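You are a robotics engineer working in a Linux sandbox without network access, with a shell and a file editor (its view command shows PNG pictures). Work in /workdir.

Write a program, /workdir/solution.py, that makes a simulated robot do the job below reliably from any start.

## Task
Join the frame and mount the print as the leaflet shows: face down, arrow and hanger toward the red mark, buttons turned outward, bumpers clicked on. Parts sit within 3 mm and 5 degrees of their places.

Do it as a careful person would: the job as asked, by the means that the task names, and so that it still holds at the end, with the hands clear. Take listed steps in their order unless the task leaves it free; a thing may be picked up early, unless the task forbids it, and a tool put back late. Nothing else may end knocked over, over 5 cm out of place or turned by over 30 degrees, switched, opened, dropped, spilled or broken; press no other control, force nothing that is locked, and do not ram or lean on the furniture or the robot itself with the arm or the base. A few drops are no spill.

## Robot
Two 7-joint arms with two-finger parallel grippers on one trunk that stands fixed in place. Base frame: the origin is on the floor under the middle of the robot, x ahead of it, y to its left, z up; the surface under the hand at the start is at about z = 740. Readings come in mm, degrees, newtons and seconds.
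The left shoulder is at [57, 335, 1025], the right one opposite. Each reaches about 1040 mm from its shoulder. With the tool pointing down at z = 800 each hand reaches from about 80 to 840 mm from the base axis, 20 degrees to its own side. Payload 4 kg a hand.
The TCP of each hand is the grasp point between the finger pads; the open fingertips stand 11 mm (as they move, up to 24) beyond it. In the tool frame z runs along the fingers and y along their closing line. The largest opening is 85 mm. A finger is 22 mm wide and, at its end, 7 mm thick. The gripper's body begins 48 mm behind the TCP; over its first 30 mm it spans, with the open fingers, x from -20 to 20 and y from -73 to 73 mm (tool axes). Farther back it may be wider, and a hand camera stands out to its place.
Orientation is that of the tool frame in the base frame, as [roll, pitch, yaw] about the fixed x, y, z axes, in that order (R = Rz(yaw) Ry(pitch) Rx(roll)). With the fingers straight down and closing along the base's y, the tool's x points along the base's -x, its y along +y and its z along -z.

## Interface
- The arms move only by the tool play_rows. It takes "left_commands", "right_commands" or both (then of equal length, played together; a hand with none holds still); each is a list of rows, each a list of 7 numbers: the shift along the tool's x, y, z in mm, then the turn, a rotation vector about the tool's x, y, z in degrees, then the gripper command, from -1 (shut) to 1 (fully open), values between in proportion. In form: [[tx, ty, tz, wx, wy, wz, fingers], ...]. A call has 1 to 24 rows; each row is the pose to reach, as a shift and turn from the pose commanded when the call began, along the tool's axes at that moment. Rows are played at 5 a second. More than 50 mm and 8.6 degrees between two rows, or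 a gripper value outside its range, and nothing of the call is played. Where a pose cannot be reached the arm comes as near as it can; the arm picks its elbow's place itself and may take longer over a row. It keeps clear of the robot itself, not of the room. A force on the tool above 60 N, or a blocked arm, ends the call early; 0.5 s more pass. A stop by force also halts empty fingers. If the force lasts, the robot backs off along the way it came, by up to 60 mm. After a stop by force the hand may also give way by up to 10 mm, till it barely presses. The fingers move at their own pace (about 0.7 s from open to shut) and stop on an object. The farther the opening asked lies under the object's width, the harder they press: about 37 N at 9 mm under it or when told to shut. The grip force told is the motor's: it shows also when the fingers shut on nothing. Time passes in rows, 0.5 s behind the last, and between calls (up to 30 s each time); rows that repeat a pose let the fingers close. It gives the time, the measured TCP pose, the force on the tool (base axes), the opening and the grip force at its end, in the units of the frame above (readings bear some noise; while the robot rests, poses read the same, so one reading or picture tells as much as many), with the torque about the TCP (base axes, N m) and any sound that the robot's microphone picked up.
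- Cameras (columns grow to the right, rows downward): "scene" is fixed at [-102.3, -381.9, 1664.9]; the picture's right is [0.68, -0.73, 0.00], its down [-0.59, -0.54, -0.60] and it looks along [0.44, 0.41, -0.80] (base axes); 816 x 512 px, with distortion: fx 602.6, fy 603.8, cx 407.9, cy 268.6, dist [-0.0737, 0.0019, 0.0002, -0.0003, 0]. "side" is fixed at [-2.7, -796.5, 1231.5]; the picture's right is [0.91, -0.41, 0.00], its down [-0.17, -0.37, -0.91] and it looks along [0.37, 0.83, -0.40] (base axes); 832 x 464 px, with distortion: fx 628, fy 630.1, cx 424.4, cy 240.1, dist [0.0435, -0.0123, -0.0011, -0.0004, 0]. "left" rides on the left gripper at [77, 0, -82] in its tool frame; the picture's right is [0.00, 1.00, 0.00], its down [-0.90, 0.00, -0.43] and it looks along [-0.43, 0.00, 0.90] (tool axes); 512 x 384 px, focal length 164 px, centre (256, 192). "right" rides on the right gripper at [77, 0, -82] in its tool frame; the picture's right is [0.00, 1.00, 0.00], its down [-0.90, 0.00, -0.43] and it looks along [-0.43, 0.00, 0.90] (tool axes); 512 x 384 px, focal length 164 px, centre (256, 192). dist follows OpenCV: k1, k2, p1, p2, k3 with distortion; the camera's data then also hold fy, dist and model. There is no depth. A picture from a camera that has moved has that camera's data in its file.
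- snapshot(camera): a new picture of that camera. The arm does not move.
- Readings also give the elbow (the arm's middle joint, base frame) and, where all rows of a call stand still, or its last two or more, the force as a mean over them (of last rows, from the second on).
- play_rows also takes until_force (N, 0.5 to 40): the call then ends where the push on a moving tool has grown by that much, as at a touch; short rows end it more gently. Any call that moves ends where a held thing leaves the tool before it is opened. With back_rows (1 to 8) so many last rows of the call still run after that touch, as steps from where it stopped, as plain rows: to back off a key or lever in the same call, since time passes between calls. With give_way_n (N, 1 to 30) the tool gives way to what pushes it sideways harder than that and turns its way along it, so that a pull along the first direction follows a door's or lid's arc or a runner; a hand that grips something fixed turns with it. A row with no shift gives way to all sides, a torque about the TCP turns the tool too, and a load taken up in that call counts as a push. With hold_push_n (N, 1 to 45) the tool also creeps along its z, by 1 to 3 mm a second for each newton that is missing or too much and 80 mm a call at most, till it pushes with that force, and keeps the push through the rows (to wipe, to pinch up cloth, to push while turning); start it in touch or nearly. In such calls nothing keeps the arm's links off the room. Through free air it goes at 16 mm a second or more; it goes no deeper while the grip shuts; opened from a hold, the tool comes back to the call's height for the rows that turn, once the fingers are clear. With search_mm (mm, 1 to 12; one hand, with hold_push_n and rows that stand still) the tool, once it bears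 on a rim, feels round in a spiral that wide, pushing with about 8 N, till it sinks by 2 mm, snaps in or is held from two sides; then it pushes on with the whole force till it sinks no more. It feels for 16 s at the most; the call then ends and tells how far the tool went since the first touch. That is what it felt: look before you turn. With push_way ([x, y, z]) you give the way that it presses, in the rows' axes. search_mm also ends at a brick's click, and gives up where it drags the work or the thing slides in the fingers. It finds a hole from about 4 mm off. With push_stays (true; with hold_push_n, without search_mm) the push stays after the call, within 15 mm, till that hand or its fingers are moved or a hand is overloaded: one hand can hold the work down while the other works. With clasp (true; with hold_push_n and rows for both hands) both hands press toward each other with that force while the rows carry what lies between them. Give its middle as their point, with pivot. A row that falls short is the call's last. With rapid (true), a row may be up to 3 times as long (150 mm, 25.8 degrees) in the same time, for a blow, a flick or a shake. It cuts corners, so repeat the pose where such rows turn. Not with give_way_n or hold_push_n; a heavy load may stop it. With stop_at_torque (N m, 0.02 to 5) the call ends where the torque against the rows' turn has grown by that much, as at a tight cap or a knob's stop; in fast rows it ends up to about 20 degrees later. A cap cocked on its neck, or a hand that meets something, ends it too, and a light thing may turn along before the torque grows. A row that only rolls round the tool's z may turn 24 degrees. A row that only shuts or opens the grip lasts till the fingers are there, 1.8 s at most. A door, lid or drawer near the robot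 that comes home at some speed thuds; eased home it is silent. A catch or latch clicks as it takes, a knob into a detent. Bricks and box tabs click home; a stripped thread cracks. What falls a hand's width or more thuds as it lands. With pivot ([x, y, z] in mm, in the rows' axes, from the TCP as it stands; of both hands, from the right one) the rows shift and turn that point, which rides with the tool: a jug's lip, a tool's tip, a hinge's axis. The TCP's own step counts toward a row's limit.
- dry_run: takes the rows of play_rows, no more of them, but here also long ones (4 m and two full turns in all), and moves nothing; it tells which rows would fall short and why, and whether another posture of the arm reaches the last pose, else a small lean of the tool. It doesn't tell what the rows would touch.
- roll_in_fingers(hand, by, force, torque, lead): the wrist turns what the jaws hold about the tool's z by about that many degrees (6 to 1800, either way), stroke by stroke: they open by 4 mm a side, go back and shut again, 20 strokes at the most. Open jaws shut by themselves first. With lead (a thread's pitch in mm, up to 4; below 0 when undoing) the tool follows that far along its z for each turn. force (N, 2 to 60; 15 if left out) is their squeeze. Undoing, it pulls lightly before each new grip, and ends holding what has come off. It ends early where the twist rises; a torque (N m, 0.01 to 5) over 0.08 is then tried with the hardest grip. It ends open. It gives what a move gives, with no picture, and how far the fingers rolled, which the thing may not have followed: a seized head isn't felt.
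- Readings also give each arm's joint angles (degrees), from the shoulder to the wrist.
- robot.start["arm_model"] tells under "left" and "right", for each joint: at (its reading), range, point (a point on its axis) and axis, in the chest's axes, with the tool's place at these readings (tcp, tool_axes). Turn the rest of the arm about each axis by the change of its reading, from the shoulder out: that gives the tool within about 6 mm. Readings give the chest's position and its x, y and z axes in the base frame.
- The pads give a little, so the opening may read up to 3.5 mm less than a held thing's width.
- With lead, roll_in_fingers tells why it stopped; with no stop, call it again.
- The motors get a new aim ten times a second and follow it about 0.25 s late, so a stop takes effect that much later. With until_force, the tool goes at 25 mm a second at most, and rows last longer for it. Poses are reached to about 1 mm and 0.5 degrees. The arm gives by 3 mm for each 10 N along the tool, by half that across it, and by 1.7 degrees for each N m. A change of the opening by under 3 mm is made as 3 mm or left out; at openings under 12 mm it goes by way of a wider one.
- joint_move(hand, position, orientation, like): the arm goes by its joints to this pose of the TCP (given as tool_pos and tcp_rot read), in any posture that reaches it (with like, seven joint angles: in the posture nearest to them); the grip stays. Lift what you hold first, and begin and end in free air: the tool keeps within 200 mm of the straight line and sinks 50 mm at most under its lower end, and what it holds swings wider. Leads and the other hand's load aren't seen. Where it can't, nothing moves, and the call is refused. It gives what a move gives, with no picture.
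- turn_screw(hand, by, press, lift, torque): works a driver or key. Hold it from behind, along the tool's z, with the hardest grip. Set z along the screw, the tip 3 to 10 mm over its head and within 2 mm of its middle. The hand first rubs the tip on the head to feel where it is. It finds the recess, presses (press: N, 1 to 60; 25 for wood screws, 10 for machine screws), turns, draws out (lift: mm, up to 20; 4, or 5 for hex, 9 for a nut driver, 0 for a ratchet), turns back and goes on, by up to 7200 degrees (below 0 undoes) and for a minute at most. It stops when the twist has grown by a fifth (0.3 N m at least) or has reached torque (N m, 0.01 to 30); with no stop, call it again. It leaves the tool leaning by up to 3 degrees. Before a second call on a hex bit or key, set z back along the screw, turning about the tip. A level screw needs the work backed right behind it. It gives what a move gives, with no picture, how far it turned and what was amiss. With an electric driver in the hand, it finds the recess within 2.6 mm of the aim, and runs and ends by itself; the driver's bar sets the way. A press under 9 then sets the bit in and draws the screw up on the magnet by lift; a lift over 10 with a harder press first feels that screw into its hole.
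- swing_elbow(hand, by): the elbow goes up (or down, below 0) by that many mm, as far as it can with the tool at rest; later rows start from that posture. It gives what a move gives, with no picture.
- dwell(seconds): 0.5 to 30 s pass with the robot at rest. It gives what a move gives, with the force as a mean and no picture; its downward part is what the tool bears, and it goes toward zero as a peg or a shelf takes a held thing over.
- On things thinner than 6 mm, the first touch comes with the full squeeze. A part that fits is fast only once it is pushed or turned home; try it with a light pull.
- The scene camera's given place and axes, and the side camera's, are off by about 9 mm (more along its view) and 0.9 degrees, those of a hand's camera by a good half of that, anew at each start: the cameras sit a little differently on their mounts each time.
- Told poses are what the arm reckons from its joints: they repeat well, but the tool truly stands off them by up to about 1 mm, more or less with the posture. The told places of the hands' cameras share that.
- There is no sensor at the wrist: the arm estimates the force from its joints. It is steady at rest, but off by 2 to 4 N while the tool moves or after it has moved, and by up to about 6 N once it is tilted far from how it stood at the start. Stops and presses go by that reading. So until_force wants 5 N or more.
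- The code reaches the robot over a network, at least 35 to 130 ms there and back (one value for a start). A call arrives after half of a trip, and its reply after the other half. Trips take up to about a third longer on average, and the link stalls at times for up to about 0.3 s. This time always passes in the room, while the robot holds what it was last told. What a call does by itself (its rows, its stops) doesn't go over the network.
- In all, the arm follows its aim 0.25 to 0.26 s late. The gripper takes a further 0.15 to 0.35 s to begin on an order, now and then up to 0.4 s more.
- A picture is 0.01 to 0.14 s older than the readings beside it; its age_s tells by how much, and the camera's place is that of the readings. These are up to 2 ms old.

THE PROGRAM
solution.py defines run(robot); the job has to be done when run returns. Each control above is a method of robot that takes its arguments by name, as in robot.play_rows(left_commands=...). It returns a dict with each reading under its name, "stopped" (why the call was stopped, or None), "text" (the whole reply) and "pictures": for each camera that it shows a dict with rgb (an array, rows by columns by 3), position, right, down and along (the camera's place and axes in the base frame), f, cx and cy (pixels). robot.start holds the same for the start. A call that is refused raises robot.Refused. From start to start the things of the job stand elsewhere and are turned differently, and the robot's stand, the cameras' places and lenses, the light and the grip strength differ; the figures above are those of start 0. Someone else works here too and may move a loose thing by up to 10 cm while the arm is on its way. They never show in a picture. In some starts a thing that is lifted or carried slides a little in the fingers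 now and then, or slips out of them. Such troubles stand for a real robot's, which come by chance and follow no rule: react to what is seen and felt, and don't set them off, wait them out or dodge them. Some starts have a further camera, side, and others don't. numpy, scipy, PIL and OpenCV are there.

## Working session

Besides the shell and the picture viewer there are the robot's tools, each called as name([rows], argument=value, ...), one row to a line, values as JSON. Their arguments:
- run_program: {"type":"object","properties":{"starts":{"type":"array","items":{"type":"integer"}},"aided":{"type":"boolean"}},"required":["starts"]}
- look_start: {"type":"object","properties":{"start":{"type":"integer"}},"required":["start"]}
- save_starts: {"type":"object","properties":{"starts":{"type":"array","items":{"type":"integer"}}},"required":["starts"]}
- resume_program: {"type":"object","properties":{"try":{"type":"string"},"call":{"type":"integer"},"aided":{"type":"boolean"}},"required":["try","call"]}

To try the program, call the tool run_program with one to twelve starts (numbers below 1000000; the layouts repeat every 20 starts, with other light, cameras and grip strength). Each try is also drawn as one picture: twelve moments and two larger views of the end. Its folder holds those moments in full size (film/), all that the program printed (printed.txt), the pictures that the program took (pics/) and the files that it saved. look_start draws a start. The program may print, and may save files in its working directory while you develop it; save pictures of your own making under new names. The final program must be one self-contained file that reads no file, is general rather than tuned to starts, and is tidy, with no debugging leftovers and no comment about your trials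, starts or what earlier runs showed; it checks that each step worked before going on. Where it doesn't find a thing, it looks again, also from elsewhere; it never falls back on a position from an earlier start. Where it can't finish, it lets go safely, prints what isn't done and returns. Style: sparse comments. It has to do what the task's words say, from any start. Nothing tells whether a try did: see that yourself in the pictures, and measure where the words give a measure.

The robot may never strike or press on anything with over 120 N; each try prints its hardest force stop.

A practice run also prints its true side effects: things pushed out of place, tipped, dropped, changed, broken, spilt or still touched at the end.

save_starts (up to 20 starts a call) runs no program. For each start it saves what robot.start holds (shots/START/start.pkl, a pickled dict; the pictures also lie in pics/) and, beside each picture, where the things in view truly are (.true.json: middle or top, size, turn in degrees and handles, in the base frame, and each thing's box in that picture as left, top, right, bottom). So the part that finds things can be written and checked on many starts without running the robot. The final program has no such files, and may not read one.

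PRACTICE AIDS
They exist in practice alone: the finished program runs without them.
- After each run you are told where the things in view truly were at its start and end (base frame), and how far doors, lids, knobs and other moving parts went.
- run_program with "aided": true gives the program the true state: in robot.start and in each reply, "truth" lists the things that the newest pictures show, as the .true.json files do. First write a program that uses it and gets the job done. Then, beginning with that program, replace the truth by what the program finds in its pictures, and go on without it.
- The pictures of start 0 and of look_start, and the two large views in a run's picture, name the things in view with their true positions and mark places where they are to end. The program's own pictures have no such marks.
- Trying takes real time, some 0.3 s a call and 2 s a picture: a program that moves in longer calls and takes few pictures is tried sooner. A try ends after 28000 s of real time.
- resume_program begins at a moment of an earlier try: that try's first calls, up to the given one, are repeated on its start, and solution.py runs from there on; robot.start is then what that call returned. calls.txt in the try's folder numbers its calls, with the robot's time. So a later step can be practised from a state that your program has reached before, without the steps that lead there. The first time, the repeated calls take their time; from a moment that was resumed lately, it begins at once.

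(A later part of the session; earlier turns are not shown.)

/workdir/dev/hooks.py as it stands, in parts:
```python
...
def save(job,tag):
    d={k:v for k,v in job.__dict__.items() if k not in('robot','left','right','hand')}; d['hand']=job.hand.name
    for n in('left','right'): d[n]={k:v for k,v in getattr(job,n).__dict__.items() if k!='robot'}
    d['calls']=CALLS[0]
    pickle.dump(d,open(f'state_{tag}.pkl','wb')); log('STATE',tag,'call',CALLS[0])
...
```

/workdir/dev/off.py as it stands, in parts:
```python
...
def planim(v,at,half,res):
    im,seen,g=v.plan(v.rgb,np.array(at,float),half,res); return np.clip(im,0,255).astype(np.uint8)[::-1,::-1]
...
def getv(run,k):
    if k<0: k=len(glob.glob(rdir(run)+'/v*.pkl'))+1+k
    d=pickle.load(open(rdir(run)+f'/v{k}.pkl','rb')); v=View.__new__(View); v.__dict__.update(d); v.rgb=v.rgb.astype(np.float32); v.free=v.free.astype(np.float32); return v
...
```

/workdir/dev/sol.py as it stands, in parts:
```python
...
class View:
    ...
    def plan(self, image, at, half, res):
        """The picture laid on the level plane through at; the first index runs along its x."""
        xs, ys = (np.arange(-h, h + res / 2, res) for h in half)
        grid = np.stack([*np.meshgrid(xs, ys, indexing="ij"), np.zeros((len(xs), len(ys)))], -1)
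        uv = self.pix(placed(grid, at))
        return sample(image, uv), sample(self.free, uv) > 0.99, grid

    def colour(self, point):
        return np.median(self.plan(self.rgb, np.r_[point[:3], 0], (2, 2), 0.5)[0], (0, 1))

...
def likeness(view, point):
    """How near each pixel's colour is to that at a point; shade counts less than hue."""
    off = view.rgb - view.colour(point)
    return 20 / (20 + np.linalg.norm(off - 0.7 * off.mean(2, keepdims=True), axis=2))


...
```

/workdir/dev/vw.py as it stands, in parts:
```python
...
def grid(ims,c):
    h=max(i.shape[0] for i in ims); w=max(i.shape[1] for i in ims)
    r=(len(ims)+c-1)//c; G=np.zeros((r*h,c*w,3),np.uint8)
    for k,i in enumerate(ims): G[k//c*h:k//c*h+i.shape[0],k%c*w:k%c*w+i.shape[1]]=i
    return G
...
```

```bash
cd /workdir && cat src/e_job.py src/g_sheets.py src/h_back.py src/y_run.py
```

```text
class Job:
    def __init__(self, robot):
        self.left, self.right = Hand(robot, "left"), Hand(robot, "right")
        self.hand = self.right
        self.jig = None
        self.stack = FLOOR
        self.laid, self.racks, self.sheets = [], [], []
        self.passed, self.last, self.origin = [], None, None

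    def at(self, x, y, z, yaw=0.0):
        """A place given from the jig's middle, x toward the red mark; z is the base's."""
        return np.r_[placed([x, y, 0], self.jig)[:2], z, self.jig[3] + yaw]

    def ground(self, point):
        """The height of the top under a point."""
        x, y, _ = local(point[:3], self.jig)
        for (a, b), level in ((66, 91), self.stack), ((SHORT, LONG), TOP), ((108, 133), FLOOR):
            if abs(x) < a and abs(y) < b:
                return level
        return BOARD if abs(x + 30) < 172 and abs(y) < 440 else TABLE

    def blocks(self):
        """What the hand has to keep clear of; the leaflet stands beyond the board."""
        out = [(self.at(0, 0, FLOOR), 108, 133), (self.at(280, 0, 1000), 100, 450)]
        out += [(beside(self.at(*spot), 0, 3, 0), half, 17) for half, spot in self.laid]
        for i, j in CORNERS:
            out += [(self.at(82 * i, 125 * j, BRACKET), 24, 6), (self.at(100 * i, 107 * j, BRACKET), 6, 24)]
        out += [(self.at(x, y + 79 * k, BRACKET + 1), 9, 11) for x, y in self.racks for k in (1, -1)]
        return out + [(self.at(x, y, BOARD + 130), 6, 90) for x, y, _ in self.sheets]

    def room(self, pose, opening):
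        return clearance(pose, gripper(round(opening)), self.blocks())

    def park(self, hand):
        if hand.want[2] < 940:
            hand.go(hand.nearest([*hand.want[:2], 940]), lean=(0, 0))
        hand.go([420, 430 * hand.side, 1070], 90 * hand.side, (0, 0))

    def use(self, hand):
        if hand is not self.hand:
            self.park(self.hand)
            self.hand = hand
        return hand

    def reaching(self, place):
        """The hand to use at a place: the present one if it will do."""
        return max((self.left, self.right), key=lambda h: min(h.margin(place), 40) + 1e-3 * (h is self.hand))

    def travel(self, pose):
        """Goes over to a pose, as low as the way is clear."""
        hand = self.hand
        for z in 828, 860, 905, 940:
            a, b = (np.r_[hand.nearest([*p[:2], max(p[2], z)], p[4:]), p[3:]] for p in (hand.want, pose))
            if all(self.room(a + t * (b - a), max(hand.gap, hand.opening)) > 8 for t in np.linspace(0.05, 1, 12)):
                break
        for p in a, b, pose:
            if np.abs(p - hand.want).max() > 0.5:
                hand.go(p, p[3], p[4:])

    def visit(self, x, y, z, yaw):
        """Looks from a place over the board, or from as near to it as the arm comes."""
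        hand, spot = self.hand, self.at(x, y, z, yaw)
        hand.opening = 85
        self.travel(np.r_[hand.nearest(spot), min(spot[3] + 360 * np.arange(-1, 2), key=hand.twist), 0, 0])
        return hand.look()

    def look_down(self, point):
        """Looks with the camera straight over a point; gives None if the hand cannot get there."""
        hand = self.hand
        for z in 823, 850, 880, 925:
            for yaw in hand.yaws(self.jig[3], 45):
                pose = np.r_[beside(np.r_[point[:2], z, yaw], 77, 0, 0), 0, 0]
                if hand.margin(pose) > 10 and self.room(pose, hand.opening) > 8:
                    self.travel(pose)
                    return hand.look()
        return None

    def feel(self, spot, level, force=6):
        """Sets the shut fingertips down at a spot; gives the height of the touch over the level."""
        hand = self.hand
        over = level + tip(0) + 24
        hand.height(max(hand.want[2], over))
        hand.go([*spot[:2], over], lean=(0, 0))
        hand.grip(0)
        hand.height(over - 31, step=3, until_force=force)
        log('felt', hand.pose[2] - level - tip(0))
        return hand.pose[2] - level - tip(0)

    def press(self, force, more=0):
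        """Presses where the fingertips stand; more is a further way in mm."""
        hand = self.hand
        hand.stay(8, hold_push_n=force)
        if more:
            hand.play([hand.aim - [0, 0, more, 0, 0, 0]] * 3, bears=True)
        log('pressed', hand.pose[2] - tip(0), hand.force)
        hand.height(hand.pose[2] + 45)

    def survey(self):
        """Finds the jig; with each hand, feels the height of its floor and calibrates the camera on it."""
        self.left.unfold()
        self.right.unfold()
        for x, y in (440, 0), (440, 130), (440, -130), (560, 0), (340, 0):
            self.right.go(self.right.nearest([x, y, 1030 if x > 500 else 1000]), 0, (0, 0))
            self.jig = find_plate(self.right.look())
            if self.jig is not None:
                break
        else:
            raise Trouble("the jig was not found")
        for hand in self.right, self.left:
            self.use(hand)
            s = hand.side
            hand.go(self.at(0, 0, 940), self.jig[3] + 90 * s)
            rise = self.feel(self.jig, FLOOR)
            if not -6 < rise < 15:
                raise Trouble("the jig's floor was not felt")
            hand.rebase([0, 0, rise])
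            hand.height(860)
            for d in 0, 15, -15:
                views = [self.visit(x + d, y, z, yaw) for x, y, z, yaw in ((0, 20 * s, 860, 90 * s), (-20, 0, 860, 180), (20, 0, 860, 0),
                                                                          (30, -120 * s, 930, 0), (30, 120 * s, 930, 0))]
                jig, mount, share = calibrate(views, self.jig, hand.mount)
                if share > 0.6:
                    break
            else:
                raise Trouble(f"the {hand.name} camera could not be calibrated on the jig")
            hand.mount, hand.table = mount, table_hue(views[4 if s < 0 else 3], jig)
            if hand is self.right:
                self.jig = jig
            hand.rebase([*(jig - self.jig)[:2], 0])
            log(hand.name, jig, hand.mount, share, hand.datum, hand.table)
        self.survey_racks()

    def survey_racks(self):
        self.use(self.left)
        for d in 0, 15, -15:
            views = [self.visit(x + d + 77, 295, 930, 0) for x in (-200, -120, -35, 50)]
            found = find_sheets(views, self.jig)
            log('sheets', np.ravel(found))
            if min(score for _, _, score in found) > 0.33:
                self.racks = [(x, y) for x, y, _ in found]
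                self.sheets = [(*local(foot[:3], self.jig)[:2], turned) for foot, turned in name_sheets(views, [self.at(*r, BOARD) for r in self.racks])]
                log('named', np.ravel(self.sheets))
                return
        raise Trouble("the four sheets were not found in their racks")

    def sight_jig(self):
        """The board is loose, so the jig is looked up again."""
        for spot in (0, 20 * self.hand.side, 880, 90 * self.hand.side), (-20, 0, 900, 180), (20, 0, 900, 0):
            view = self.visit(*spot)
            jig, share = fit([view], lambda x: placed(BRACKETS, x), self.jig, [8, 8, 0, 1.5], pale, (10, 5, 2), BRACKET_BACKS)
            log('jig', jig - self.jig, share)
            if share > 0.5:
                self.jig = jig
                return view
        raise Trouble("the jig was not found again")

    def loose_mouldings(self, view, half):
        return [p for h, p in find_mouldings(view, self.hand.table)
                if h == half and (np.abs(local(p[:3], self.jig)[:2]) > (108, 133)).any()]

    def take_moulding(self, half, goal):
        """Lifts a moulding; gives its place from the tool, and the tool's yaw at the goal."""
        hand = self.hand
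        for spot in (-30, -300, 960, 90 * hand.side), (-30, -380, 900, 90 * hand.side), (60, -300, 940, 180), (-60, -280, 940, 0), (0, -180, 960, 270):
            found = self.loose_mouldings(self.visit(*spot), half)
            place = max(found, key=lambda p: min(hand.margin(p + [0, 0, 60, 0]), 40) - abs(wrap(p[3] - goal[3])) / 20, default=None)
            for _ in range(4):
                if place is None or hand.margin(place + [0, 0, 60, 0]) < -15:
                    break
                swing = wrap(goal[3] - place[3])
                plans = [(place[3] + 180 * k, place[3] + 180 * k + s) for k in range(-4, 5) for s in (swing, swing - 360, swing + 360)]
                start, end = min(plans, key=lambda p: max(map(hand.twist, p)) + 0.1 * abs(p[0] - p[1]))
                hand.go([*place[:2], 835], start)
                before, place = place, min(self.loose_mouldings(hand.look(), half), key=lambda p: apart(p, place), default=None)
                if place is None or apart(place, before) > 8 or abs(wrap(place[3] - before[3])) > 5:
                    continue
                start += wrap(place[3] - start, 180)
                end += wrap(place[3] - before[3])
                hand.opening = 42
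                hand.settle([*place[:2], BOARD + 19 + tip(42) + 6], start)
                if not hand.height(BOARD + 7.5 + tip(28), step=4, until_force=8) and 23 < hand.grip(0) < 30:
                    self.origin = place
                    grip = np.r_[local(place[:3], hand.pose), wrap(place[3] - hand.pose[3])]
                    hand.height(830)
                    return grip, end
                hand.grip(42)
                hand.height(835)
                hand.opening = 85
        raise Trouble("a moulding was not found")

    def held_moulding(self, half, grip):
        """Shows the moulding against the jig's floor; gives where it is in the hand, or None if it hangs amiss."""
        hand = self.hand
        yaw = hand.yaws(self.jig[3] + 90, 180)[0]
        hand.go(placed([30, 0, 0], np.r_[self.jig[:2], 830, yaw]), yaw, (0, 0))
        view = hand.look()

        def shape(x):
            return placed(placed(moulding(half) @ turn([0, x[4], 0]).T, x), view.pose)
        tries = [fit([view], shape, [x, *grip[1:], 0], [8, 0.7, 1.5, 0.5, 2], lambda v: -blue(v), (7, 3, 2)) for x in range(-72, 73, 12)]
        seen, share = max(tries, key=lambda t: t[1])
        log('held', grip, seen, share)
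        return np.r_[seen[:2], grip[2], seen[3]] if share > 0.8 and abs(seen[0]) < 25 and abs(seen[4]) < 4 else None

    def return_moulding(self):
        """Lays the held moulding back where the last one was taken."""
        hand = self.hand
        hand.height(845)
        hand.go([*self.origin[:2], 845], hand.yaws(self.origin[3], 180)[0], (0, 0))
        hand.let_go()

    def clear_stray(self, half, near):
        """Finds a moulding that fell or did not sit; unless it lies free on the board, it is laid back there."""
        hand = self.hand
        x, y, _ = local(near[:3], self.jig)
        views = [self.visit(min(x, 60), y, 930, yaw) for yaw in (90, 270)]
        place = find_stray(views, hand.table, half, near, [placed(moulding(h), self.at(*spot)) for h, spot in self.laid])
        if place is None or any(apart(p, place) < 20 and abs(local(p[:3], self.jig)[1]) > 133 + half for p in self.loose_mouldings(views[0], half)):
            return
        yaw = min(hand.yaws(place[3], 180), key=hand.twist)
        poses = [np.r_[beside(place, x, 0, tip(28) - 5)[:3], yaw, 0, 0] for x in (0, 20, -20, 40, -40)]
        pose = max(poses, key=lambda p: min(self.room(p, 50), 3))
        hand.go([*pose[:2], 860], yaw)
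        top = place[2] + 8 + self.feel(pose, place[2] + 8)
        hand.shift([0, 0, 12])
        hand.grip(52)
        hand.height(top - 11 + tip(28), step=4, until_force=8)
        if 20 < hand.grip(0) < 36:
            return self.return_moulding()
        hand.grip(52)
        hand.height(860)

    def seat_long(self, grip, goal):
        """One tip goes in first and finds its bracket, so that the other clears its own."""
        hand = self.hand
        hand.carry(grip, beside(goal, -2.5, 3, 24), (0, 2.5))
        hand.carry(grip, beside(goal, -2.5, 3, 7.7), (0, 2.5), step=4, until_force=8)
        for x, y, z, pitch in (3, 3, 7.7, 2.5), (2.5, 3, 2.5, 0), (2, 3, -3, 0), (0, -4, -1, 0):
            hand.carry(grip, beside(goal, x, y, z), (0, pitch), step=2, rate=1, bears=True)
        hand.grip(42)

    def seat_short(self, grip, goal):
        """Goes in over the brackets; pushed into the mitres, it lines up and sinks."""
        hand = self.hand
        hand.carry(grip, beside(goal, 0, -5, 26))
        hand.carry(grip, beside(goal, 0, -5, 11), step=4, until_force=8)
        hand.carry(grip, beside(goal, 0, 3, 11), step=3, bears=True)
        hand.carry(grip, beside(goal, 0, 3, -2), step=3, until_force=10)
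        hand.grip(42)

    def nudge_short(self, goal):
        hand = self.hand
        hand.height(TOP + tip(0) + 25)
        hand.grip(42)
        grip = np.array([0, 0, 11.5 - tip(28), 180 * np.round((goal[3] - hand.want[3]) / 180)])
        hand.carry(grip, beside(goal, 0, -2, 30))
        for y, z in (-2, 3), (11.5, 3), (0, 1), (11.5, 1), (0, 1), (0, 30):
            hand.carry(grip, beside(goal, 0, y, z), step=6, until_force=20)

    def lay_moulding(self, half, goal):
        hand = self.use(self.right if self.right.margin(goal) > 0 else self.left)
        stray = None
        for _ in range(6):
            try:
                if stray is not None:
                    self.clear_stray(half, stray)
                grip, yaw = self.take_moulding(half, goal)
                grip, stray = self.held_moulding(half, grip), None
                if grip is None:
                    self.return_moulding()
                    continue
                hand.go(self.at(0, 0, 830), yaw)
                (self.seat_long if half == LONG else self.seat_short)(grip, goal)
                rise = self.feel(goal, TOP, 9)
                if rise > 1.5 and half == SHORT:
                    self.nudge_short(goal)
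                    rise = self.feel(goal, TOP, 9)
                hand.height(835)
                if abs(rise) < 1.5:
                    return
                stray = goal
            except Upset:
                stray = hand.pose.copy()
                hand.let_go()
        raise Trouble("a moulding did not go into the jig")

    def lay_frame(self):
        for half, spot in (LONG, (80, 0, TOP, 90)), (LONG, (-80, 0, TOP, -90)), (SHORT, (0, 105, TOP, 180)), (SHORT, (0, -105, TOP, 0)):
            self.lay_moulding(half, self.at(*spot))
            self.laid.append((half, spot))

    def level_tool(self, roll, pitch, bank=0):
        """The tool points along the jig's y, down by pitch; at roll 0 its camera is on top, at 90 toward the red mark."""
        return rz(self.jig[3]) @ turn([0, bank, 0]) @ turn([90 - pitch, 0, 0]) @ rz(-90 - roll) @ DOWN

    def turn_round(self, x, y, thick):
        """The left hand lifts a sheet out of its rack by the top edge and turns it half round."""
        hand = self.left
        hand.opening = 26
        hand.go(self.at(x, y, 960), self.jig[3] + 90, (0, 0))
        hand.height(BOARD + 145 + tip(2))
        if hand.height(BOARD + 110 + tip(2), step=5, until_force=7) or hand.grip(0) < 0.4 * thick:
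            raise Trouble("a sheet was not gripped by its top edge")
        hand.shift([0, 0, 140])
        hand.go(yaw=self.jig[3] + 270)

    def take_sheet(self, x, y, reverse, thick):
        """The right hand takes a sheet by its near edge and brings it over the frame."""
        hand, R, end = self.use(self.right), self.level_tool(0, 0), np.array([0, 0, tip(2) - BITE])
        z = BOARD + 103 + 140 * reverse
        hand.go(self.at(0, 0, 930), self.jig[3] - 90)
        if reverse:
            self.turn_round(x, y, thick)
        hand.opening = 26
        hand.bring(end, self.at(x, y - 135, z + 60), R)
        hand.bring(end, self.at(x, y - 120, z), R)
        if hand.bring(end, self.at(x, y - 90, z), R, step=5, until_force=7) or hand.grip(0) < 0.4 * thick:
            raise Trouble("a sheet was not gripped by its near edge")
        log('edge', hand.gap)
        if reverse:
            self.left.grip(30)
            self.left.shift([0, 0, 60])
            self.park(self.left)
        hand.height(max(z, 905), step=15)
        hand.go(self.at(max(x, -110), -30, 930))
        hand.bring(np.zeros(3), self.at(38, -80, 930), self.level_tool(90, 15))

    def lay_sheet(self, thick, level):
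        """The far edge goes in first, corner ahead; the lower finger then lets the near edge down like a shoehorn."""
        hand, corner = self.right, np.array([27, 0, tip(2) - BITE + 180])

        def put(x, y, z, bank, **how):
            hand.bring(corner, self.at(x, y, z + thick / 2), self.level_tool(90, 25, bank), **how)
        put(59, 80, TOP + 40, 10)
        put(59, 80, TOP + 8, 10)
        log(things(self))
        put(59, 80, level + 3, 10, step=3, bears=True)
        put(68.5, 80, level + 3, 10, step=2, bears=True)
        put(68, 80, level + 3, 0, rate=2, bears=True)
        put(66, 88, level + 1, 0, step=2, bears=True)
        put(65.5, 88, level - 1.5, 0, step=2, bears=True)
        hand.grip(40)
        down = -np.sign(axes(hand.want)[2, 1])
        for pitch, slope, depth in (32, 14, 12), (42, 9.5, 12), (60, 7.5, 11), (75, 6.5, 10):
            edge = self.at(38, 88 - 180 * np.cos(np.radians(slope)), LIP + 180 * np.sin(np.radians(slope)) + 1)
            hand.bring([0, 20 * down, tip(40) - depth], edge, self.level_tool(90, pitch), step=5, rate=4, bears=True)
        for y, z in (-93, 2), (-93, -1), (-89, -1):
            hand.bring([0, 20 * down, tip(40)], self.at(38, y, TOP + z), self.level_tool(90, 90), step=1.5, rate=4, bears=True)
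        hand.height(835)

    def bed_sheet(self, level):
        """Feels whether the sheet lies flat in the rebate; one that rides on the frame is slid to and fro till it drops."""
        hand, near, side = self.right, self.at(38, -76, 0), self.at(-50, 0, 0)
        for spot, way in [(near, (0, 8)), (near, (-8, 0)), (near, (8, 0)), (side, (8, 0)), (side, (0, -8))] * 2:
            if max(self.feel(p, level + 5) for p in (side, near)) < -3:
                return hand.height(835)
            self.feel(spot, level + 5)
            hand.shift(rz(self.jig[3]) @ [*way, -0.5], step=2, bears=True)
        raise Trouble("a sheet does not lie flat in the frame")

    def mount_sheet(self, thick):
        self.use(self.right)
        self.sight_jig()
        level = max(self.stack, LIP)
        self.take_sheet(*self.sheets[0], thick)
        self.sheets.pop(0)
        self.lay_sheet(thick, level)
        self.bed_sheet(level + thick)
        self.stack = level + thick

    def mount_print(self):
        self.mount_sheet(1)
        view = self.sight_jig()
        t, seen, grid = view.plan(tints(view), self.at(0, 0, self.stack), (60, 60), 1)
        arrow = grid[seen & (t[..., 1] > 0.6) & (t[..., 2] < 0.3)]
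        log('arrow', len(arrow), arrow.mean(0))
        if len(arrow) < 60 or arrow[:, 0].mean() < 0:
            raise Trouble("the print's arrow is not seen toward the red mark")

    def swing_button(self, button, by):
        """The fin is taken toward its tail, so that the fingers clear the frame as they turn."""
        hand = self.hand
        yaw = next(a for a in hand.yaws(button[3], 180) if hand.twist(a + by) <= 150)
        hand.go(beside(button, -5, 0, 47), yaw)
        hand.settle(beside(button, -5, 0, 12 + tip(3)), within=0.5)
        hand.height(button[2] + 1.5 + tip(3), step=2, until_force=6)
        if hand.pose[2] - tip(3) < TOP + 1.5 and hand.grip(0) > 1.5:
            pivot = np.r_[placed([5, 0, 0], np.r_[hand.want[:3], button[3]]), button[3]]
            arc = np.linspace(0, by + np.sign(by), int(abs(by) / 6) + 2)[1:]
            poses = [np.r_[placed([-5, 0, 0], pivot + [0, 0, 0, a]), yaw + a, 0, 0] for a in arc]
            hand.play(poses, bears=True)
            hand.want = poses[-1]

    def turn_button(self, shut):
        hand = self.use(self.reaching(shut + [0, 0, 50, 0]))
        hand.opening = 8
        for _ in range(6):
            button, share = fit_button(self.look_down(shut), shut)
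            left = wrap(shut[3] - button[3])
            log('button', local(button[:3], shut), left, share)
            if share < 0.5:
                hand.go(yaw=hand.yaws(hand.want[3] + 45, 90)[0])
            elif abs(left) < 3.5:
                return
            else:
                with suppress(Upset):
                    self.swing_button(button, left)
                hand.grip(8)
                hand.height(828)
        raise Trouble("a button did not turn outward")

    def turn_buttons(self):
        self.sight_jig()
        for x, y, yaw in BUTTONS:
            self.turn_button(self.at(x, y, self.stack + 1, yaw))

    def slip_on(self, grip, stud):
        """Sets the held bumper over its stud; tells whether it sank."""
        hand = self.hand
        seen = find_stud(self.look_down(stud), stud)
        if seen is None:
            return False
        log('stud', seen - stud)
        stud[:] = *seen[:3], hand.yaws(self.jig[3], 90)[0]
        hand.carry(grip, beside(stud, 0, 0, 14))
        hand.settle(beside(stud, -grip[0], 0, 5 - grip[2]), within=0.4)
        hand.shift([0, 0, -12], step=1.5, until_force=6)
        log('foot', hand.pose[2] + grip[2] - self.stack, hand.force, local(hand.pose[:3], stud))
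        return hand.pose[2] + grip[2] < self.stack + 4

    def bumper_home(self, stud):
        """Presses on a bumper that stands over the stud; tells whether it has clicked on."""
        hand = self.hand
        for force, more in (35, 0), (45, 0), (45, 2), (0, 0):
            stands = abs(self.feel(stud, self.stack + 11)) < 2.5
            if not (stands and force) or "snap" in hand.heard:
                break
            self.press(force, more)
        hand.height(828)
        return stands and "snap" in hand.heard

    def set_bumper(self, stud):
        hand = self.reaching(stud + [0, 0, 50, 0])
        for _ in range(6):
            hand.heard = ""
            try:
                if not self.slip_on(self.fetch(BUMPERS, hand), stud):
                    hand.height(828)
                    self.put_down()
                    continue
                hand.grip(hand.gap + 8)
                self.last = stud
            except Upset:
                self.drop_try()
            if apart(self.last, stud) < 15 and self.hand is hand and self.bumper_home(stud):
                self.passed.append(stud)
                self.last = None
                return
        raise Trouble("a bumper did not click on")

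    def set_bumpers(self):
        self.sight_jig()
        self.passed = []
        for x, y in STUDS:
            self.set_bumper(self.at(x, y, self.stack + 6))


def run(robot):
    job = Job(robot)
    steps = [("finding the jig and the sheets", job.survey), ("laying the mouldings", job.lay_frame), ("pressing in the keys", job.join_frame),
             ("laying in the acrylic", partial(job.mount_sheet, 2)), ("laying in the mount", partial(job.mount_sheet, 2)),
             ("laying in the print", job.mount_print), ("laying in the back", partial(job.mount_sheet, 3)),
             ("turning the buttons", job.turn_buttons), ("clicking on the bumpers", job.set_bumpers)]
    try:
        while steps:
            steps[0][1]()
            save(job, len(steps))
            steps.pop(0)
    except (Trouble, robot.Refused) as why:
        print(f"Stopped, as {why}. Not done: {', '.join(name for name, _ in steps)}.")
    for hand in job.hand, job.left, job.right:
        with suppress(Trouble, robot.Refused):
            if steps and hand.opening == 0:
                hand.let_go()
            job.park(hand)
```

```bash
cd /workdir && cat src/d_shapes.py src/d_sheet.py; cat dev/hooks.py dev/off.py dev/vw.py dev/mk.sh dev/sum.sh; ls runs/032_start0 | head -50
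```

```text
PLATE = box((-108, 108), (-133, 133), (BOARD - BRACKET, FLOOR - BRACKET))
CORNERS = ((1, 1), (-1, 1), (-1, -1), (1, -1))
ELBOW = np.array([[0, 0, 0], [-48, 0, 0], [-48, -12, 0], [-12, -12, 0], [-12, -48, 0], [0, -48, 0]]) + [106.3, 131.3, 0]
BRACKETS = np.concatenate([(ELBOW * [i, j, 1])[::i * j] for i, j in CORNERS])
BRACKET_LINKS = np.concatenate([loop(6, 6 * k) for k in range(4)])
BRACKET_BACKS = BRACKET_LINKS[np.isclose(np.abs(BRACKETS[BRACKET_LINKS]), ELBOW[0]).all(2).any(1)]


def moulding(half):
    """Corners about the middle of the top face; the inner side is toward +y."""
    profile = ((0, -18), (0, -1), (1, 0), (28, 0), (34, -14), (34, -18), (33, -19), (1, -19))
    return np.array([[k * (half - y), y - 14, z] for k in (1, -1) for y, z in profile])


def find_plate(view):
    """The blue plate's place, turned so that its x points at the red mark."""
    at = np.r_[view.pose[:2], FLOOR, 0]
    t, seen, grid = view.plan(tints(view), at, (400, 500), 2)
    blues = cv2.morphologyEx((seen & (t[..., 1] + t[..., 2] < -0.35)).astype(np.uint8), cv2.MORPH_OPEN, np.ones((5, 5)))
    count, labels = cv2.connectedComponents(blues)
    for k in range(1, count):
        middle, size, yaw = cv2.minAreaRect(grid[labels == k][:, :2].astype(np.float32))
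        if abs(min(size) - 216) < 30 and abs(max(size) - 266) < 35:
            for way in (0, 180):
                plate = np.r_[at[:2] + middle, BRACKET, wrap(yaw + way + 90 * (size[0] > size[1]))]
                mark, _, _ = view.plan(tints(view), np.r_[placed([98, 0, FLOOR - BRACKET], plate), plate[3]], (14, 14), 1)
                if np.sum(mark[..., 1] > 0.5) > 15:
                    return plate
    return None


def calibrate(views, jig, mount):
    """Fits the jig's place and the camera's mount together; also gives the worst view's share of the outline."""
    def seen_as(points):
        def shape(x):
            for view in views:
                view.remount(x[4:])
            return placed(points, x)
        return shape

    plate, brackets = seen_as(PLATE), seen_as(BRACKETS)
    guess, spread = np.r_[jig, mount], np.array([30, 30, 0.01, 5, 8, 8, 10, 0.8, 0.8, 0.8])
    corners = []
    for view in views:
        tries = [fit([view], plate, guess + np.eye(10)[6] * z, spread, blue, (22, 10, 5))[0] for z in (-8, 8)]
        x, _ = max((fit([view], brackets, x, spread, pale, (5, 3, 2), BRACKET_LINKS) for x in tries), key=lambda t: t[1])
        corners.append(view.pix(brackets(x)))

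    def errors(x):
        points = brackets(x)
        return np.r_[np.ravel([view.pix(points) - c for view, c in zip(views, corners)]), (x - guess) / spread]

    x = least_squares(errors, guess, loss="soft_l1", x_scale=spread).x
    x, _ = fit(views, brackets, x, spread, pale, (3, 2, 2), BRACKET_LINKS)
    return x[:4], x[4:], min(fit([view], brackets, x, spread / 1000, pale, (2,), BRACKET_LINKS)[1] for view in views)


def hue(view):
    t = tints(view)
    return t[..., 1] - 0.45 * t[..., 2]


def table_hue(view, jig):
    """The hue of the bare table, taken round the board's right end."""
    h, seen, grid = view.plan(hue(view), np.r_[placed([-30, -330, 0], jig)[:2], TABLE, jig[3]], (230, 230), 4)
    return np.median(h[seen & (grid[..., 1] < -125) & (np.abs(grid[..., 0]) < 170)])


def find_mouldings(view, table):
    """The mouldings that lie whole in the view: (half length, place)."""
    at = np.r_[view.pose[:2], BOARD + 14, 0]
    h, seen, grid = view.plan(hue(view), at, (330, 330), 1.5)
    wood = cv2.morphologyEx((seen & (h > table + 0.045)).astype(np.uint8), cv2.MORPH_OPEN, np.ones((5, 5)))
    count, labels = cv2.connectedComponents(wood, connectivity=4)
    out = []
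    for k in range(1, count):
        middle, size, yaw = cv2.minAreaRect(grid[labels == k][:, :2].astype(np.float32))
        if not (140 < max(size) < 255 and 20 < min(size) < 58):
            continue
        yaw += 90 * (size[1] > size[0])
        tries = []
        for half in LONG, SHORT:
            for flip in 0, 180:
                def shape(x):
                    return placed(moulding(half), x)
                place, share = fit([view], shape, [*(at[:2] + middle), BOARD + 19, yaw + flip], [10, 10, 0, 6], ruddy, (9, 5, 2), least=1.5)
                body = (view.plan(np.float32(view.cover([shape(place)])), at, (330, 330), 1.5)[0] > 0.5) & seen
                overlap = np.sum(body & (labels == k)) / np.sum(body | (labels == k))
                tries.append((overlap + 0.3 * share, overlap, half, place))
        _, overlap, half, place = max(tries, key=lambda t: t[0])
        if overlap > 0.72:
            out.append((half, place))
    return out



def find_stray(views, table, half, near, laid):
    """The rough place of a moulding that has fallen near a point, maybe across the laid ones; or None."""
    x, y = np.abs(np.mgrid[-70:71, -18:19] * 2.0)
    body, ring = (x < half - 17) & (y < 14), (x < half + 14) & (y < 32) & ((x > half) | (y > 21))
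    model = np.float32(body / body.sum() - 0.7 * ring / ring.sum())
    marks = [np.float32(np.where(hue(v) > table + 0.045, 1.0 - 0.8 * v.cover(laid), -0.5)) for v in views]
    tries = []
    for z in BOARD + 14, FLOOR + 14, TOP + 4, TOP + 14:
        for yaw in range(0, 180, 3):
            at = np.r_[near[:2], z, yaw]
            plans, seen, grids = zip(*[v.plan(mark, at, (250, 146), 2) for v, mark in zip(views, marks)])
            scores = cv2.matchTemplate(np.float32(np.sum(np.multiply(plans, seen), 0) / np.maximum(np.sum(seen, 0), 1)), model, cv2.TM_CCORR)
            i, j = np.unravel_index(scores.argmax(), scores.shape)
            tries.append((scores.max(), beside(at, *grids[0][i + 70, j + 18])))
    score, place = max(tries, key=lambda t: t[0])
    log('stray', score, place)
    return place if score > 0.7 else None



def outline_strength(view, a, b):
    """For lines from a to b: the sum of the colour steps across them, and the count of the points seen."""
    ends = view.pix(np.stack([a, b], -2))
    way = ends[..., 1:, :] - ends[..., :1, :]
    uv = ends[..., :1, :] + np.linspace(0.05, 0.95, 24)[:, None] * way
    across = 0.8 * way[..., ::-1] * [1, -1] / np.linalg.norm(way, axis=-1, keepdims=True)
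    left, right = (sample(view.soft, (uv + k * across).reshape(-1, 24, 2)) for k in (1, -1))
    step = np.abs(left - right).sum(-1).reshape(uv.shape[:-1])
    seen = sample(view.free, uv.reshape(-1, 24, 2)).reshape(step.shape)
    return np.array([(seen * step / (step + 25)).sum(-1), seen.sum(-1)])


def find_sheets(views, jig):
    """Where sheets stand upright on the board's left end: x and y from the jig, best first."""
    def strength(xs, ys):
        feet = np.stack(np.broadcast_arrays(xs[:, None], ys, BOARD - jig[2]), -1)
        corners = [placed(feet + [0, y, z], jig) for y, z in ((-90, 30), (-90, 130), (90, 130), (90, 30))]
        sides = [sum(outline_strength(view, a, b) for view in views) for a, b in zip(corners, corners[1:])]
        return np.prod([total / (count + 12) for total, count in sides], 0) ** (1 / 3)

    xs, ys = np.arange(-200, 135, 1.5), np.arange(225, 360, 1.5)
    scores, out = strength(xs, ys), []
    for _ in range(4):
        i, j = np.unravel_index(scores.argmax(), scores.shape)
        fine = np.arange(-4, 4.1, 0.5)
        weight = strength(xs[i] + fine, ys[j] + fine) ** 8
        out.append((*(np.r_[xs[i], ys[j]] + [weight.sum(1) @ fine, weight.sum(0) @ fine] / weight.sum()), scores[i, j]))
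        scores[np.abs(xs - xs[i]) < 35] = 0
    return out


def face(views, foot, side):
    """The tints of a standing sheet's face toward -x or +x, from the view that has it most squarely."""
    view = min(views, key=lambda v: abs(local(v.eye, foot)[0] - 70 * side))
    uv = view.pix(placed(np.stack(np.broadcast_arrays(0, np.arange(-80, 81)[:, None], np.arange(25, 126)), -1), foot))
    return sample(tints(view, 0.5), uv)[sample(view.free, uv) > 0.99]


def name_sheets(views, feet):
    """Acrylic, mount, print and back in this order, each with whether the face that has to lie up is toward +x."""
    def edge_tint(foot):
        view = min(views, key=lambda v: abs(local(v.eye, foot)[0]))
        strip = np.median(view.plan(tints(view, 0.5), foot + [0, 0, 130, 0], (4, 60), 0.5)[0], 1)
        return strip[strip[:, 0].argmax(), 1]

    def reds(foot):
        return [np.sum((t[:, 1] > 0.7) & (t[:, 2] < 0.3)) for t in (face(views, foot, side) for side in (-1, 1))]

    acrylic, *cards, back = sorted(feet, key=edge_tint)
    mount, picture = sorted(cards, key=lambda foot: max(reds(foot)))
    near = face(views, back, -1)
    bare = np.sum((near[:, 1] < 0.35) & (near[:, 2] > 0.8)) < 200
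    return (acrylic, False), (mount, False), (picture, np.argmax(reds(picture)) == 1), (back, bare)

import pickle, sys, os, time as _t
np.set_printoptions(precision=2,suppress=True,linewidth=220)
def log(*a):
    with open('log.txt','a') as f: print(' '.join(str(x) for x in a).replace('  ',' ').replace('  ',' ').replace('  ',' '),file=f)
_play=Hand.play
def play(s,poses,**how):
    goal=np.array(poses[-1])
    try: r=_play(s,poses,**how)
    except Exception as e:
        log('!!',s.name[0],goal,'pose',s.pose,repr(e)[:300]); raise
    log(f'#{CALLS[0]}',s.name[0],goal,'err',s.pose-goal,'gap',s.gap,'F',s.force,'T',np.array(s.robot.last[s.name+'_torque']),how or '','TOUCH' if r else '',[l[:110] for l in s.robot.last['text'].split('\n') if not l.startswith(('time_s','left_','right_','chest','stops so')) and 'as was asked' not in l and 'joints allow' not in l] or '','q',np.array(s.robot.last[s.name+'_joint angles']).round().astype(int))
    return r
Hand.play=play
_look=Hand.look; NV=[0]; CALLS=[0]
def look(s):
    v=_look(s); NV[0]+=1
    d=dict(v.__dict__); d.pop('soft',0); d['rgb']=v.rgb.astype(np.uint8); d['free']=v.free.astype(np.uint8)
    pickle.dump(d,open(f'v{NV[0]}.pkl','wb')); log('VIEW',NV[0],s.name,v.pose); return v
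Hand.look=look
class Count:
    def __init__(s,r): s.r=r; s.start=r.start; s.Refused=r.Refused
    def __getattr__(s,n):
        f=getattr(s.r,n)
        def g(**k):
            o=f(**k); CALLS[0]+=1; s.last=o; return o
        return g
def save(job,tag):
    d={k:v for k,v in job.__dict__.items() if k not in('robot','left','right','hand')}; d['hand']=job.hand.name
    for n in('left','right'): d[n]={k:v for k,v in getattr(job,n).__dict__.items() if k!='robot'}
    d['calls']=CALLS[0]
    pickle.dump(d,open(f'state_{tag}.pkl','wb')); log('STATE',tag,'call',CALLS[0])
def load(robot,path):
    job=Job(Count(robot)); d=pickle.load(open('/workdir/runs/'+path+'.pkl','rb')); CALLS[0]=d.pop('calls')
    for n in('left','right'): getattr(job,n).__dict__.update(d.pop(n))
    job.__dict__.update(d); job.hand=getattr(job,d['hand']); return job
def things(job):
    if 'truth' not in job.hand.robot.start: return ''
    o=job.hand.robot.snapshot(camera=job.hand.name)
    return [(t['name'][:7],t['centre'],t.get('yaw'),t.get('tilt')) for t in o.get('truth',[]) if t.get('tilt',0)%90 and 'button'!=t['name'][-6:]]
def match(robot,pattern):
    import glob
    def off(d):
        n=pickle.load(open(d,'rb'))['calls']
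        return abs(float(open(os.path.dirname(d)+'/calls.txt').read().split('\n')[n-1].split()[1])-robot.start['time_s'])
    ds=sorted(glob.glob('/workdir/runs/'+pattern+'.pkl'),key=off); log('MATCH',robot.start['time_s'],[(d[14:-4],round(off(d),2)) for d in ds[:3]])
    assert off(ds[0])<2
    return load(robot,ds[0][14:-4])

_run=run
def run(robot):
    try: _run(Count(robot))
    except Exception:
        import traceback; log(traceback.format_exc()); raise
from sol import *; import vw, pickle, time, glob
np.set_printoptions(precision=2,suppress=True,linewidth=200)
class H: pass
def startv(s,name,mount=np.zeros(6)):
    class Rb: start=pickle.load(open(f'../shots/{s}/start.pkl','rb'))
    h=Hand(Rb,name); h.mount=mount; return View(Rb.start['pictures'][name],h)
def draw(v,lines=(),s=2,col=(0,255,255),im=None):
    if im is None: im=vw.up(np.clip(v.rgb,0,255).astype(np.uint8),s)
    for L in lines:
        for a,b in (v.pix(L)+.5)*s-.5:
            if np.abs([a,b]).max()<1e4: cv2.line(im,tuple(np.round(a*16).astype(int)),tuple(np.round(b*16).astype(int)),col,1,cv2.LINE_AA,4)
    return im
def planim(v,at,half,res):
    im,seen,g=v.plan(v.rgb,np.array(at,float),half,res); return np.clip(im,0,255).astype(np.uint8)[::-1,::-1]
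def rdir(run):
    if isinstance(run,tuple): return f'/workdir/runs/{run[0]:03d}_start{run[1]}'
    return sorted(glob.glob(f'/workdir/runs/{run:03d}_*'))[0]
def getv(run,k):
    if k<0: k=len(glob.glob(rdir(run)+'/v*.pkl'))+1+k
    d=pickle.load(open(rdir(run)+f'/v{k}.pkl','rb')); v=View.__new__(View); v.__dict__.update(d); v.rgb=v.rgb.astype(np.float32); v.free=v.free.astype(np.float32); return v
def state(run,tag): return pickle.load(open(rdir(run)+f'/state_{tag}.pkl','rb'))
def raw(v): return np.clip(v.rgb,0,255).astype(np.uint8)
import json
def truth(s):
    out={}
    for f in glob.glob(f'/workdir/shots/{s%20}/pics/*.true.json'):
        d=json.load(open(f)); d=d if isinstance(d,list) else [x for v in d.values() if isinstance(v,list) for x in v]
        for t in d: out[(t['name'],tuple(t.get('centre',t.get('top',[]))))]=t
    return list(out.values())
import numpy as np, cv2, pickle
def load(p): return pickle.load(open(p,'rb'))
def proj(pic,P):
    d=np.asarray(P,float)-np.array(pic['position']); z=d@np.array(pic['along'])
    x=d@np.array(pic['right'])/z; y=d@np.array(pic['down'])/z
    if 'dist' in pic:
        k=pic['dist']; r2=x*x+y*y; f=1+k[0]*r2+k[1]*r2*r2
        x,y=x*f+2*k[2]*x*y+k[3]*(r2+2*x*x), y*f+k[2]*(r2+2*y*y)+2*k[3]*x*y
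    return np.stack([pic['cx']+pic['f']*x,pic['cy']+pic.get('fy',pic['f'])*y],-1)
def rect(pic,o,ex,ey,w,h,s):
    j,i=np.meshgrid(np.arange(int(w*s))/s,np.arange(int(h*s))/s)
    P=np.array(o)+j[...,None]*np.array(ex)+i[...,None]*np.array(ey)
    uv=proj(pic,P).astype(np.float32)
    return cv2.remap(pic['rgb'],uv[...,0]-.5,uv[...,1]-.5,cv2.INTER_CUBIC)
def top(pic,cx,cy,z,w,h,s):
    "x up, y left"
    return rect(pic,[cx+h/2,cy+w/2,z],[0,-1,0],[-1,0,0],w,h,s)
def save(n,im): cv2.imwrite('/workdir/view/'+n+'.png',np.ascontiguousarray(im[...,::-1]))
def grid(ims,c):
    h=max(i.shape[0] for i in ims); w=max(i.shape[1] for i in ims)
    r=(len(ims)+c-1)//c; G=np.zeros((r*h,c*w,3),np.uint8)
    for k,i in enumerate(ims): G[k//c*h:k//c*h+i.shape[0],k%c*w:k%c*w+i.shape[1]]=i
    return G
def up(im,s): return cv2.resize(im,None,fx=s,fy=s,interpolation=cv2.INTER_CUBIC)
#!/bin/bash
# mk.sh [devmain [state]]  -> solution.py
cd /workdir; cat src/[a-y]_*.py > solution.py
cp solution.py dev/sol.py
if [ -n "$1" ]; then cat dev/hooks.py dev/$1 >> solution.py; echo "WHICH='$2'" >> solution.py; fi
#!/bin/bash
for r in /workdir/runs/$1_*; do echo "== $(basename $r)"; grep -v '^#' $r/log.txt | grep -v '^VIEW' | cut -c1-${2:-200}; cat $r/printed.txt | tail -3; done
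calls.txt
film
film.png
log.txt
pics
printed.txt
solution.py
state_8.pkl
state_9.pkl
v1.pkl
v10.pkl
v11.pkl
v12.pkl
v13.pkl
v14.pkl
v15.pkl
v16.pkl
v17.pkl
v18.pkl
v19.pkl
v2.pkl
v20.pkl
v21.pkl
v22.pkl
v23.pkl
v24.pkl
v25.pkl
v26.pkl
v27.pkl
v28.pkl
v29.pkl
v3.pkl
v30.pkl
v31.pkl
v32.pkl
v33.pkl
v34.pkl
v35.pkl
v36.pkl
v37.pkl
v38.pkl
v39.pkl
v4.pkl
v40.pkl
v41.pkl
v42.pkl
v43.pkl
v44.pkl
v45.pkl
v46.pkl
```

```bash
cd /workdir && grep -v '^#' runs/032_start0/log.txt | awk '/STATE 8/{f=1} f' | cut -c1-220 | head -80
```

```text
STATE 8 call 194
VIEW 32 right [417.51 28.94 879.26 -90.4 0.1 -0.1 ]
jig [ 0.26 -0.26 0. 0.24] 1.0
VIEW 33 left [396.14 -20.71 902.53 0. -0. -0.1 ]
specks [array([253.34, -79.43, 752. , 1. ]), array([258.37, 43.66, 752. , 1. ]), array([286. , 99.4, 752. , 1. ]), array([308.15, -42.63, 752. , 0.73]), array([337. , -53.56, 781. , 0.96]), array([361.22, -31.93, 762. , 
VIEW 34 left [330.34 -79.42 821.53 0. 0.2 -0.1 ]
examined [253.34 -79.43 752. ] 0.7869055 [252.27 -80.6 752. 92. ] 0
plan 0.21500000000000014 left [252.27 -80.6 782.3 92. -0. -0. ] 19.0 None
VIEW 35 left [252.05 -80.11 835.53 92. 0.1 -0.1 ]
pinch [252.27 -80.6 782.3 92. -0. -0. ] 19.0 seen [252.64 -79.85 752. 90.13] [ 0.38 0.76 0. -1.87] 0.9565217391304348
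grip [ -0.74 0. -29.8 0. ] 10.8
VIEW 36 left [491.05 162.54 833.3 135. -0.14 0.14]
socket [-0.12 0.02 0. 0. ] 0.8636363636363636
sunk -5.7999999999999545 [-1.7 0.1 4.8]
VIEW 37 left [421.4 154.88 822.4 179.9 -0.1 0. ]
socket colour 0.9669317
felt 0.7999999999999545
pressed 781.5 [-9.2 4.7 39.6]
felt 0.8999999999999773
VIEW 38 left [397.84 -21.35 904.13 0.4 -0.2 -0.1 ]
specks [array([258.48, 43.73, 752. , 1. ]), array([286.32, 99.75, 752. , 1. ]), array([308.21, -42.09, 752. , 0.74]), array([320.96, 30.8 , 762. , 0.52]), array([337.02, -53.82, 781. , 0.94]), array([361.39, -32.51, 762.
VIEW 39 left [335.44 43.73 821.73 0.4 0. -0.1 ]
examined [258.48 43.73 752. ] 0.74995464 [257.41 42.62 752. 24. ] 0
plan 0.34499999999999986 left [257.41 42.62 782.3 204. 0. -0. ] 19.0 None
VIEW 40 left [257.52 42.53 836.8 203.8 -0.27 -0.12]
pinch [257.41 42.62 782.3 204. 0. -0. ] 19.0 seen [256.99 43.08 752. 27.11] [-0.42 0.46 0. 3.11] 0.7692307692307693
grip [ 0.41 -0. -30. 0. ] 10.8
VIEW 41 left [329.58 -50.33 834.5 135.5 0.14 -0.14]
socket [-0.25 0.99 0. 0. ] 1.0
sunk -6.2000000000000455 [-1. 1.8 5.6]
VIEW 42 left [281.25 -1.66 822.2 135. 0. -0. ]
socket colour 0.98443294
felt 0.8999999999999773
pressed 781.3 [-5.3 7.8 39.7]
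felt 0.8999999999999773
VIEW 43 left [398.15 -20.68 903.96 0.2 -0.1 0.1 ]
specks [array([286.61, 99.69, 752. , 1. ]), array([321.52, 36.34, 762. , 0.52]), array([321.53, 68.68, 762. , 0.51]), array([361.89, -33.94, 762. , 0.59]), array([427.55, 199.43, 752. , 0.48]), array([540.26, -26.43, 752
VIEW 44 left [363.65 99.82 822.16 0.2 -0.1 0.1 ]
examined [286.61 99.69 752. ] 0.43184906 [284.62 99.31 752. 52. ] 1
VIEW 45 left [397.25 119.53 904.06 0.1 -0. 0.1 ]
specks [array([289.02, 101.08, 752. , 1. ]), array([321.57, 68.7 , 762. , 0.53]), array([336.75, 154.16, 781. , 0.94]), array([361.66, 132.65, 762. , 0.63]), array([430.63, 209.81, 752. , 1. ]), array([540.4 , 44.19, 752
VIEW 46 left [376.14 154.85 822.1 225.1 0.21 0.21]
examined [430.63 209.81 752. ] 0.4878104 [428.7 208.23 752. 68. ] 0
VIEW 47 left [282.14 99.55 821.9 225.1 0.21 0.21]
examined [336.75 154.16 781. ] 0.5952702 [336.29 155.45 781. 48. ] 0
plan 0.435 left [336.29 155.45 811.3 48. -0. 0. ] 19.0 None
VIEW 48 left [335.91 155.1 865.2 48.1 0.07 0.07]
pinch [336.29 155.45 811.3 48. -0. 0. ] 19.0 seen [336.85 155.01 781. 48.37] [ 0.56 -0.44 0. 0.37] 0.5769230769230769
grip [ -0.45 -0. -30.7 0. ] 0.0
VIEW 49 left [413.3 156.1 822.5 0.2 0.1 0. ]
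examined [336.29 155.45 781. 48. ] 0.62932897 [337.22 154.88 781. 44. ] 0
plan 0.44499999999999984 left [337.22 154.88 811.3 224. 0. -0. ] 19.0 None
VIEW 50 left [336.42 154.6 865.63 223.8 0. 0.14]
pinch [337.22 154.88 811.3 224. 0. -0. ] 19.0 seen [336.76 155.25 781. 45.5 ] [-0.46 0.37 0. 1.5 ] 0.5769230769230769
grip [ 0.34 0. -30.7 0. ] 0.0
VIEW 51 left [282.43 100.16 822.43 225.3 -0.07 0.07]
examined [337.22 154.88 781. 44. ] 0.5718768 [336.23 155.93 781. 44. ] 0
plan 0.445 left [336.23 155.93 811.3 224. 0. -0. ] 19.0 None
VIEW 52 left [335.79 156.21 865.4 224.3 -0.07 -0.07]
pinch [336.23 155.93 811.3 224. 0. -0. ] 19.0 seen [336.77 155.33 781. 45.83] [ 0.54 -0.6 0. 1.83] 0.6153846153846154
grip [ -0.01 -0. -30.6 0. ] 0.0
VIEW 53 left [281.25 101.14 822.13 225. -0.07 0.07]
examined [336.23 155.93 781. 44. ] 0.5783753 [336.06 155.55 781. 48. ] 0
plan 0.435 left [336.06 155.55 811.3 48. -0. 0. ] 19.0 None
VIEW 54 left [335.72 155.53 865.37 48.1 0.02 -0.28]
pinch [336.06 155.55 811.3 48. -0. 0. ] 19.0 seen [336.56 155.4 781. 44.91] [ 0.5 -0.15 0. -3.09] 0.5217391304347826
grip [ -0.09 0. -30.1 0. ] 0.0
VIEW 55 left [412.91 155.58 822.13 0.1 -0.1 0.2 ]
examined [336.06 155.55 781. 48. ] 0.6199428 [336.89 154.75 781. 44. ] 0
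plan 0.44499999999999984 left [336.89 154.75 811.3 224. 0. -0. ] 19.0 None
VIEW 56 left [336.31 154.4 865.17 223.9 -0.21 0.07]
pinch [336.89 154.75 811.3 224. 0. -0. ] 19.0 seen [336.86 155.32 781. 45.4 ] [-0.03 0.57 0. 1.4 ] 0.6153846153846154
grip [ -0.13 0. -30.5 0. ] 0.0
VIEW 57 left [282.35 99.85 822.4 225. 0. 0. ]
examined [336.89 154.75 781. 44. ] 0.6016941 [336.29 155.77 781. 44. ] 0
plan 0.445 left [336.29 155.77 811.3 224. 0. -0. ] 19.0 None
VIEW 58 left [335.53 155.7 865.36 223.8 0.14 -0. ]
pinch [336.29 155.77 811.3 224. 0. -0. ] 19.0 seen [336.91 155.42 781. 44.96] [ 0.63 -0.35 0. 0.96] 0.6153846153846154
grip [ -0.32 0. -30.3 0. ] 0.0
VIEW 59 left [281.45 101.35 822.43 225. 0. 0.14]
```

```bash
cd /workdir/dev && cat > q1.py <<'E'
from off import *
ims=[]
for k,p in ((34,[253.34,-79.43,752]),(39,[258.48,43.73,752]),(44,[286.61,99.69,752]),(46,[430.63,209.81,752]),(47,[336.75,154.16,781])):
    v=getv((32,0),k)
    at=np.r_[p[:2],p[2]+13,0]
    a=planim(v,at,(21,21),0.2)
    l=likeness(v,np.array(p)+[0,0,11])
    b=v.plan(np.float32(l),at,(21,21),0.2)[0][::-1,::-1]
    ims+= [a,np.dstack([np.uint8(b*255)]*3)]
    print(k,v.colour(np.array(p)+[0,0,11]))
vw.save('q1',vw.grid(ims[0::2]+ims[1::2],5))
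E
python3 q1.py
```

```text
34 [61.56 61.77 61.03]
39 [61.42 61.9  61.36]
44 [60.56 62.1  61.04]
46 [70.88 71.88 70.08]
47 [81.67 70.17 61.29]
```

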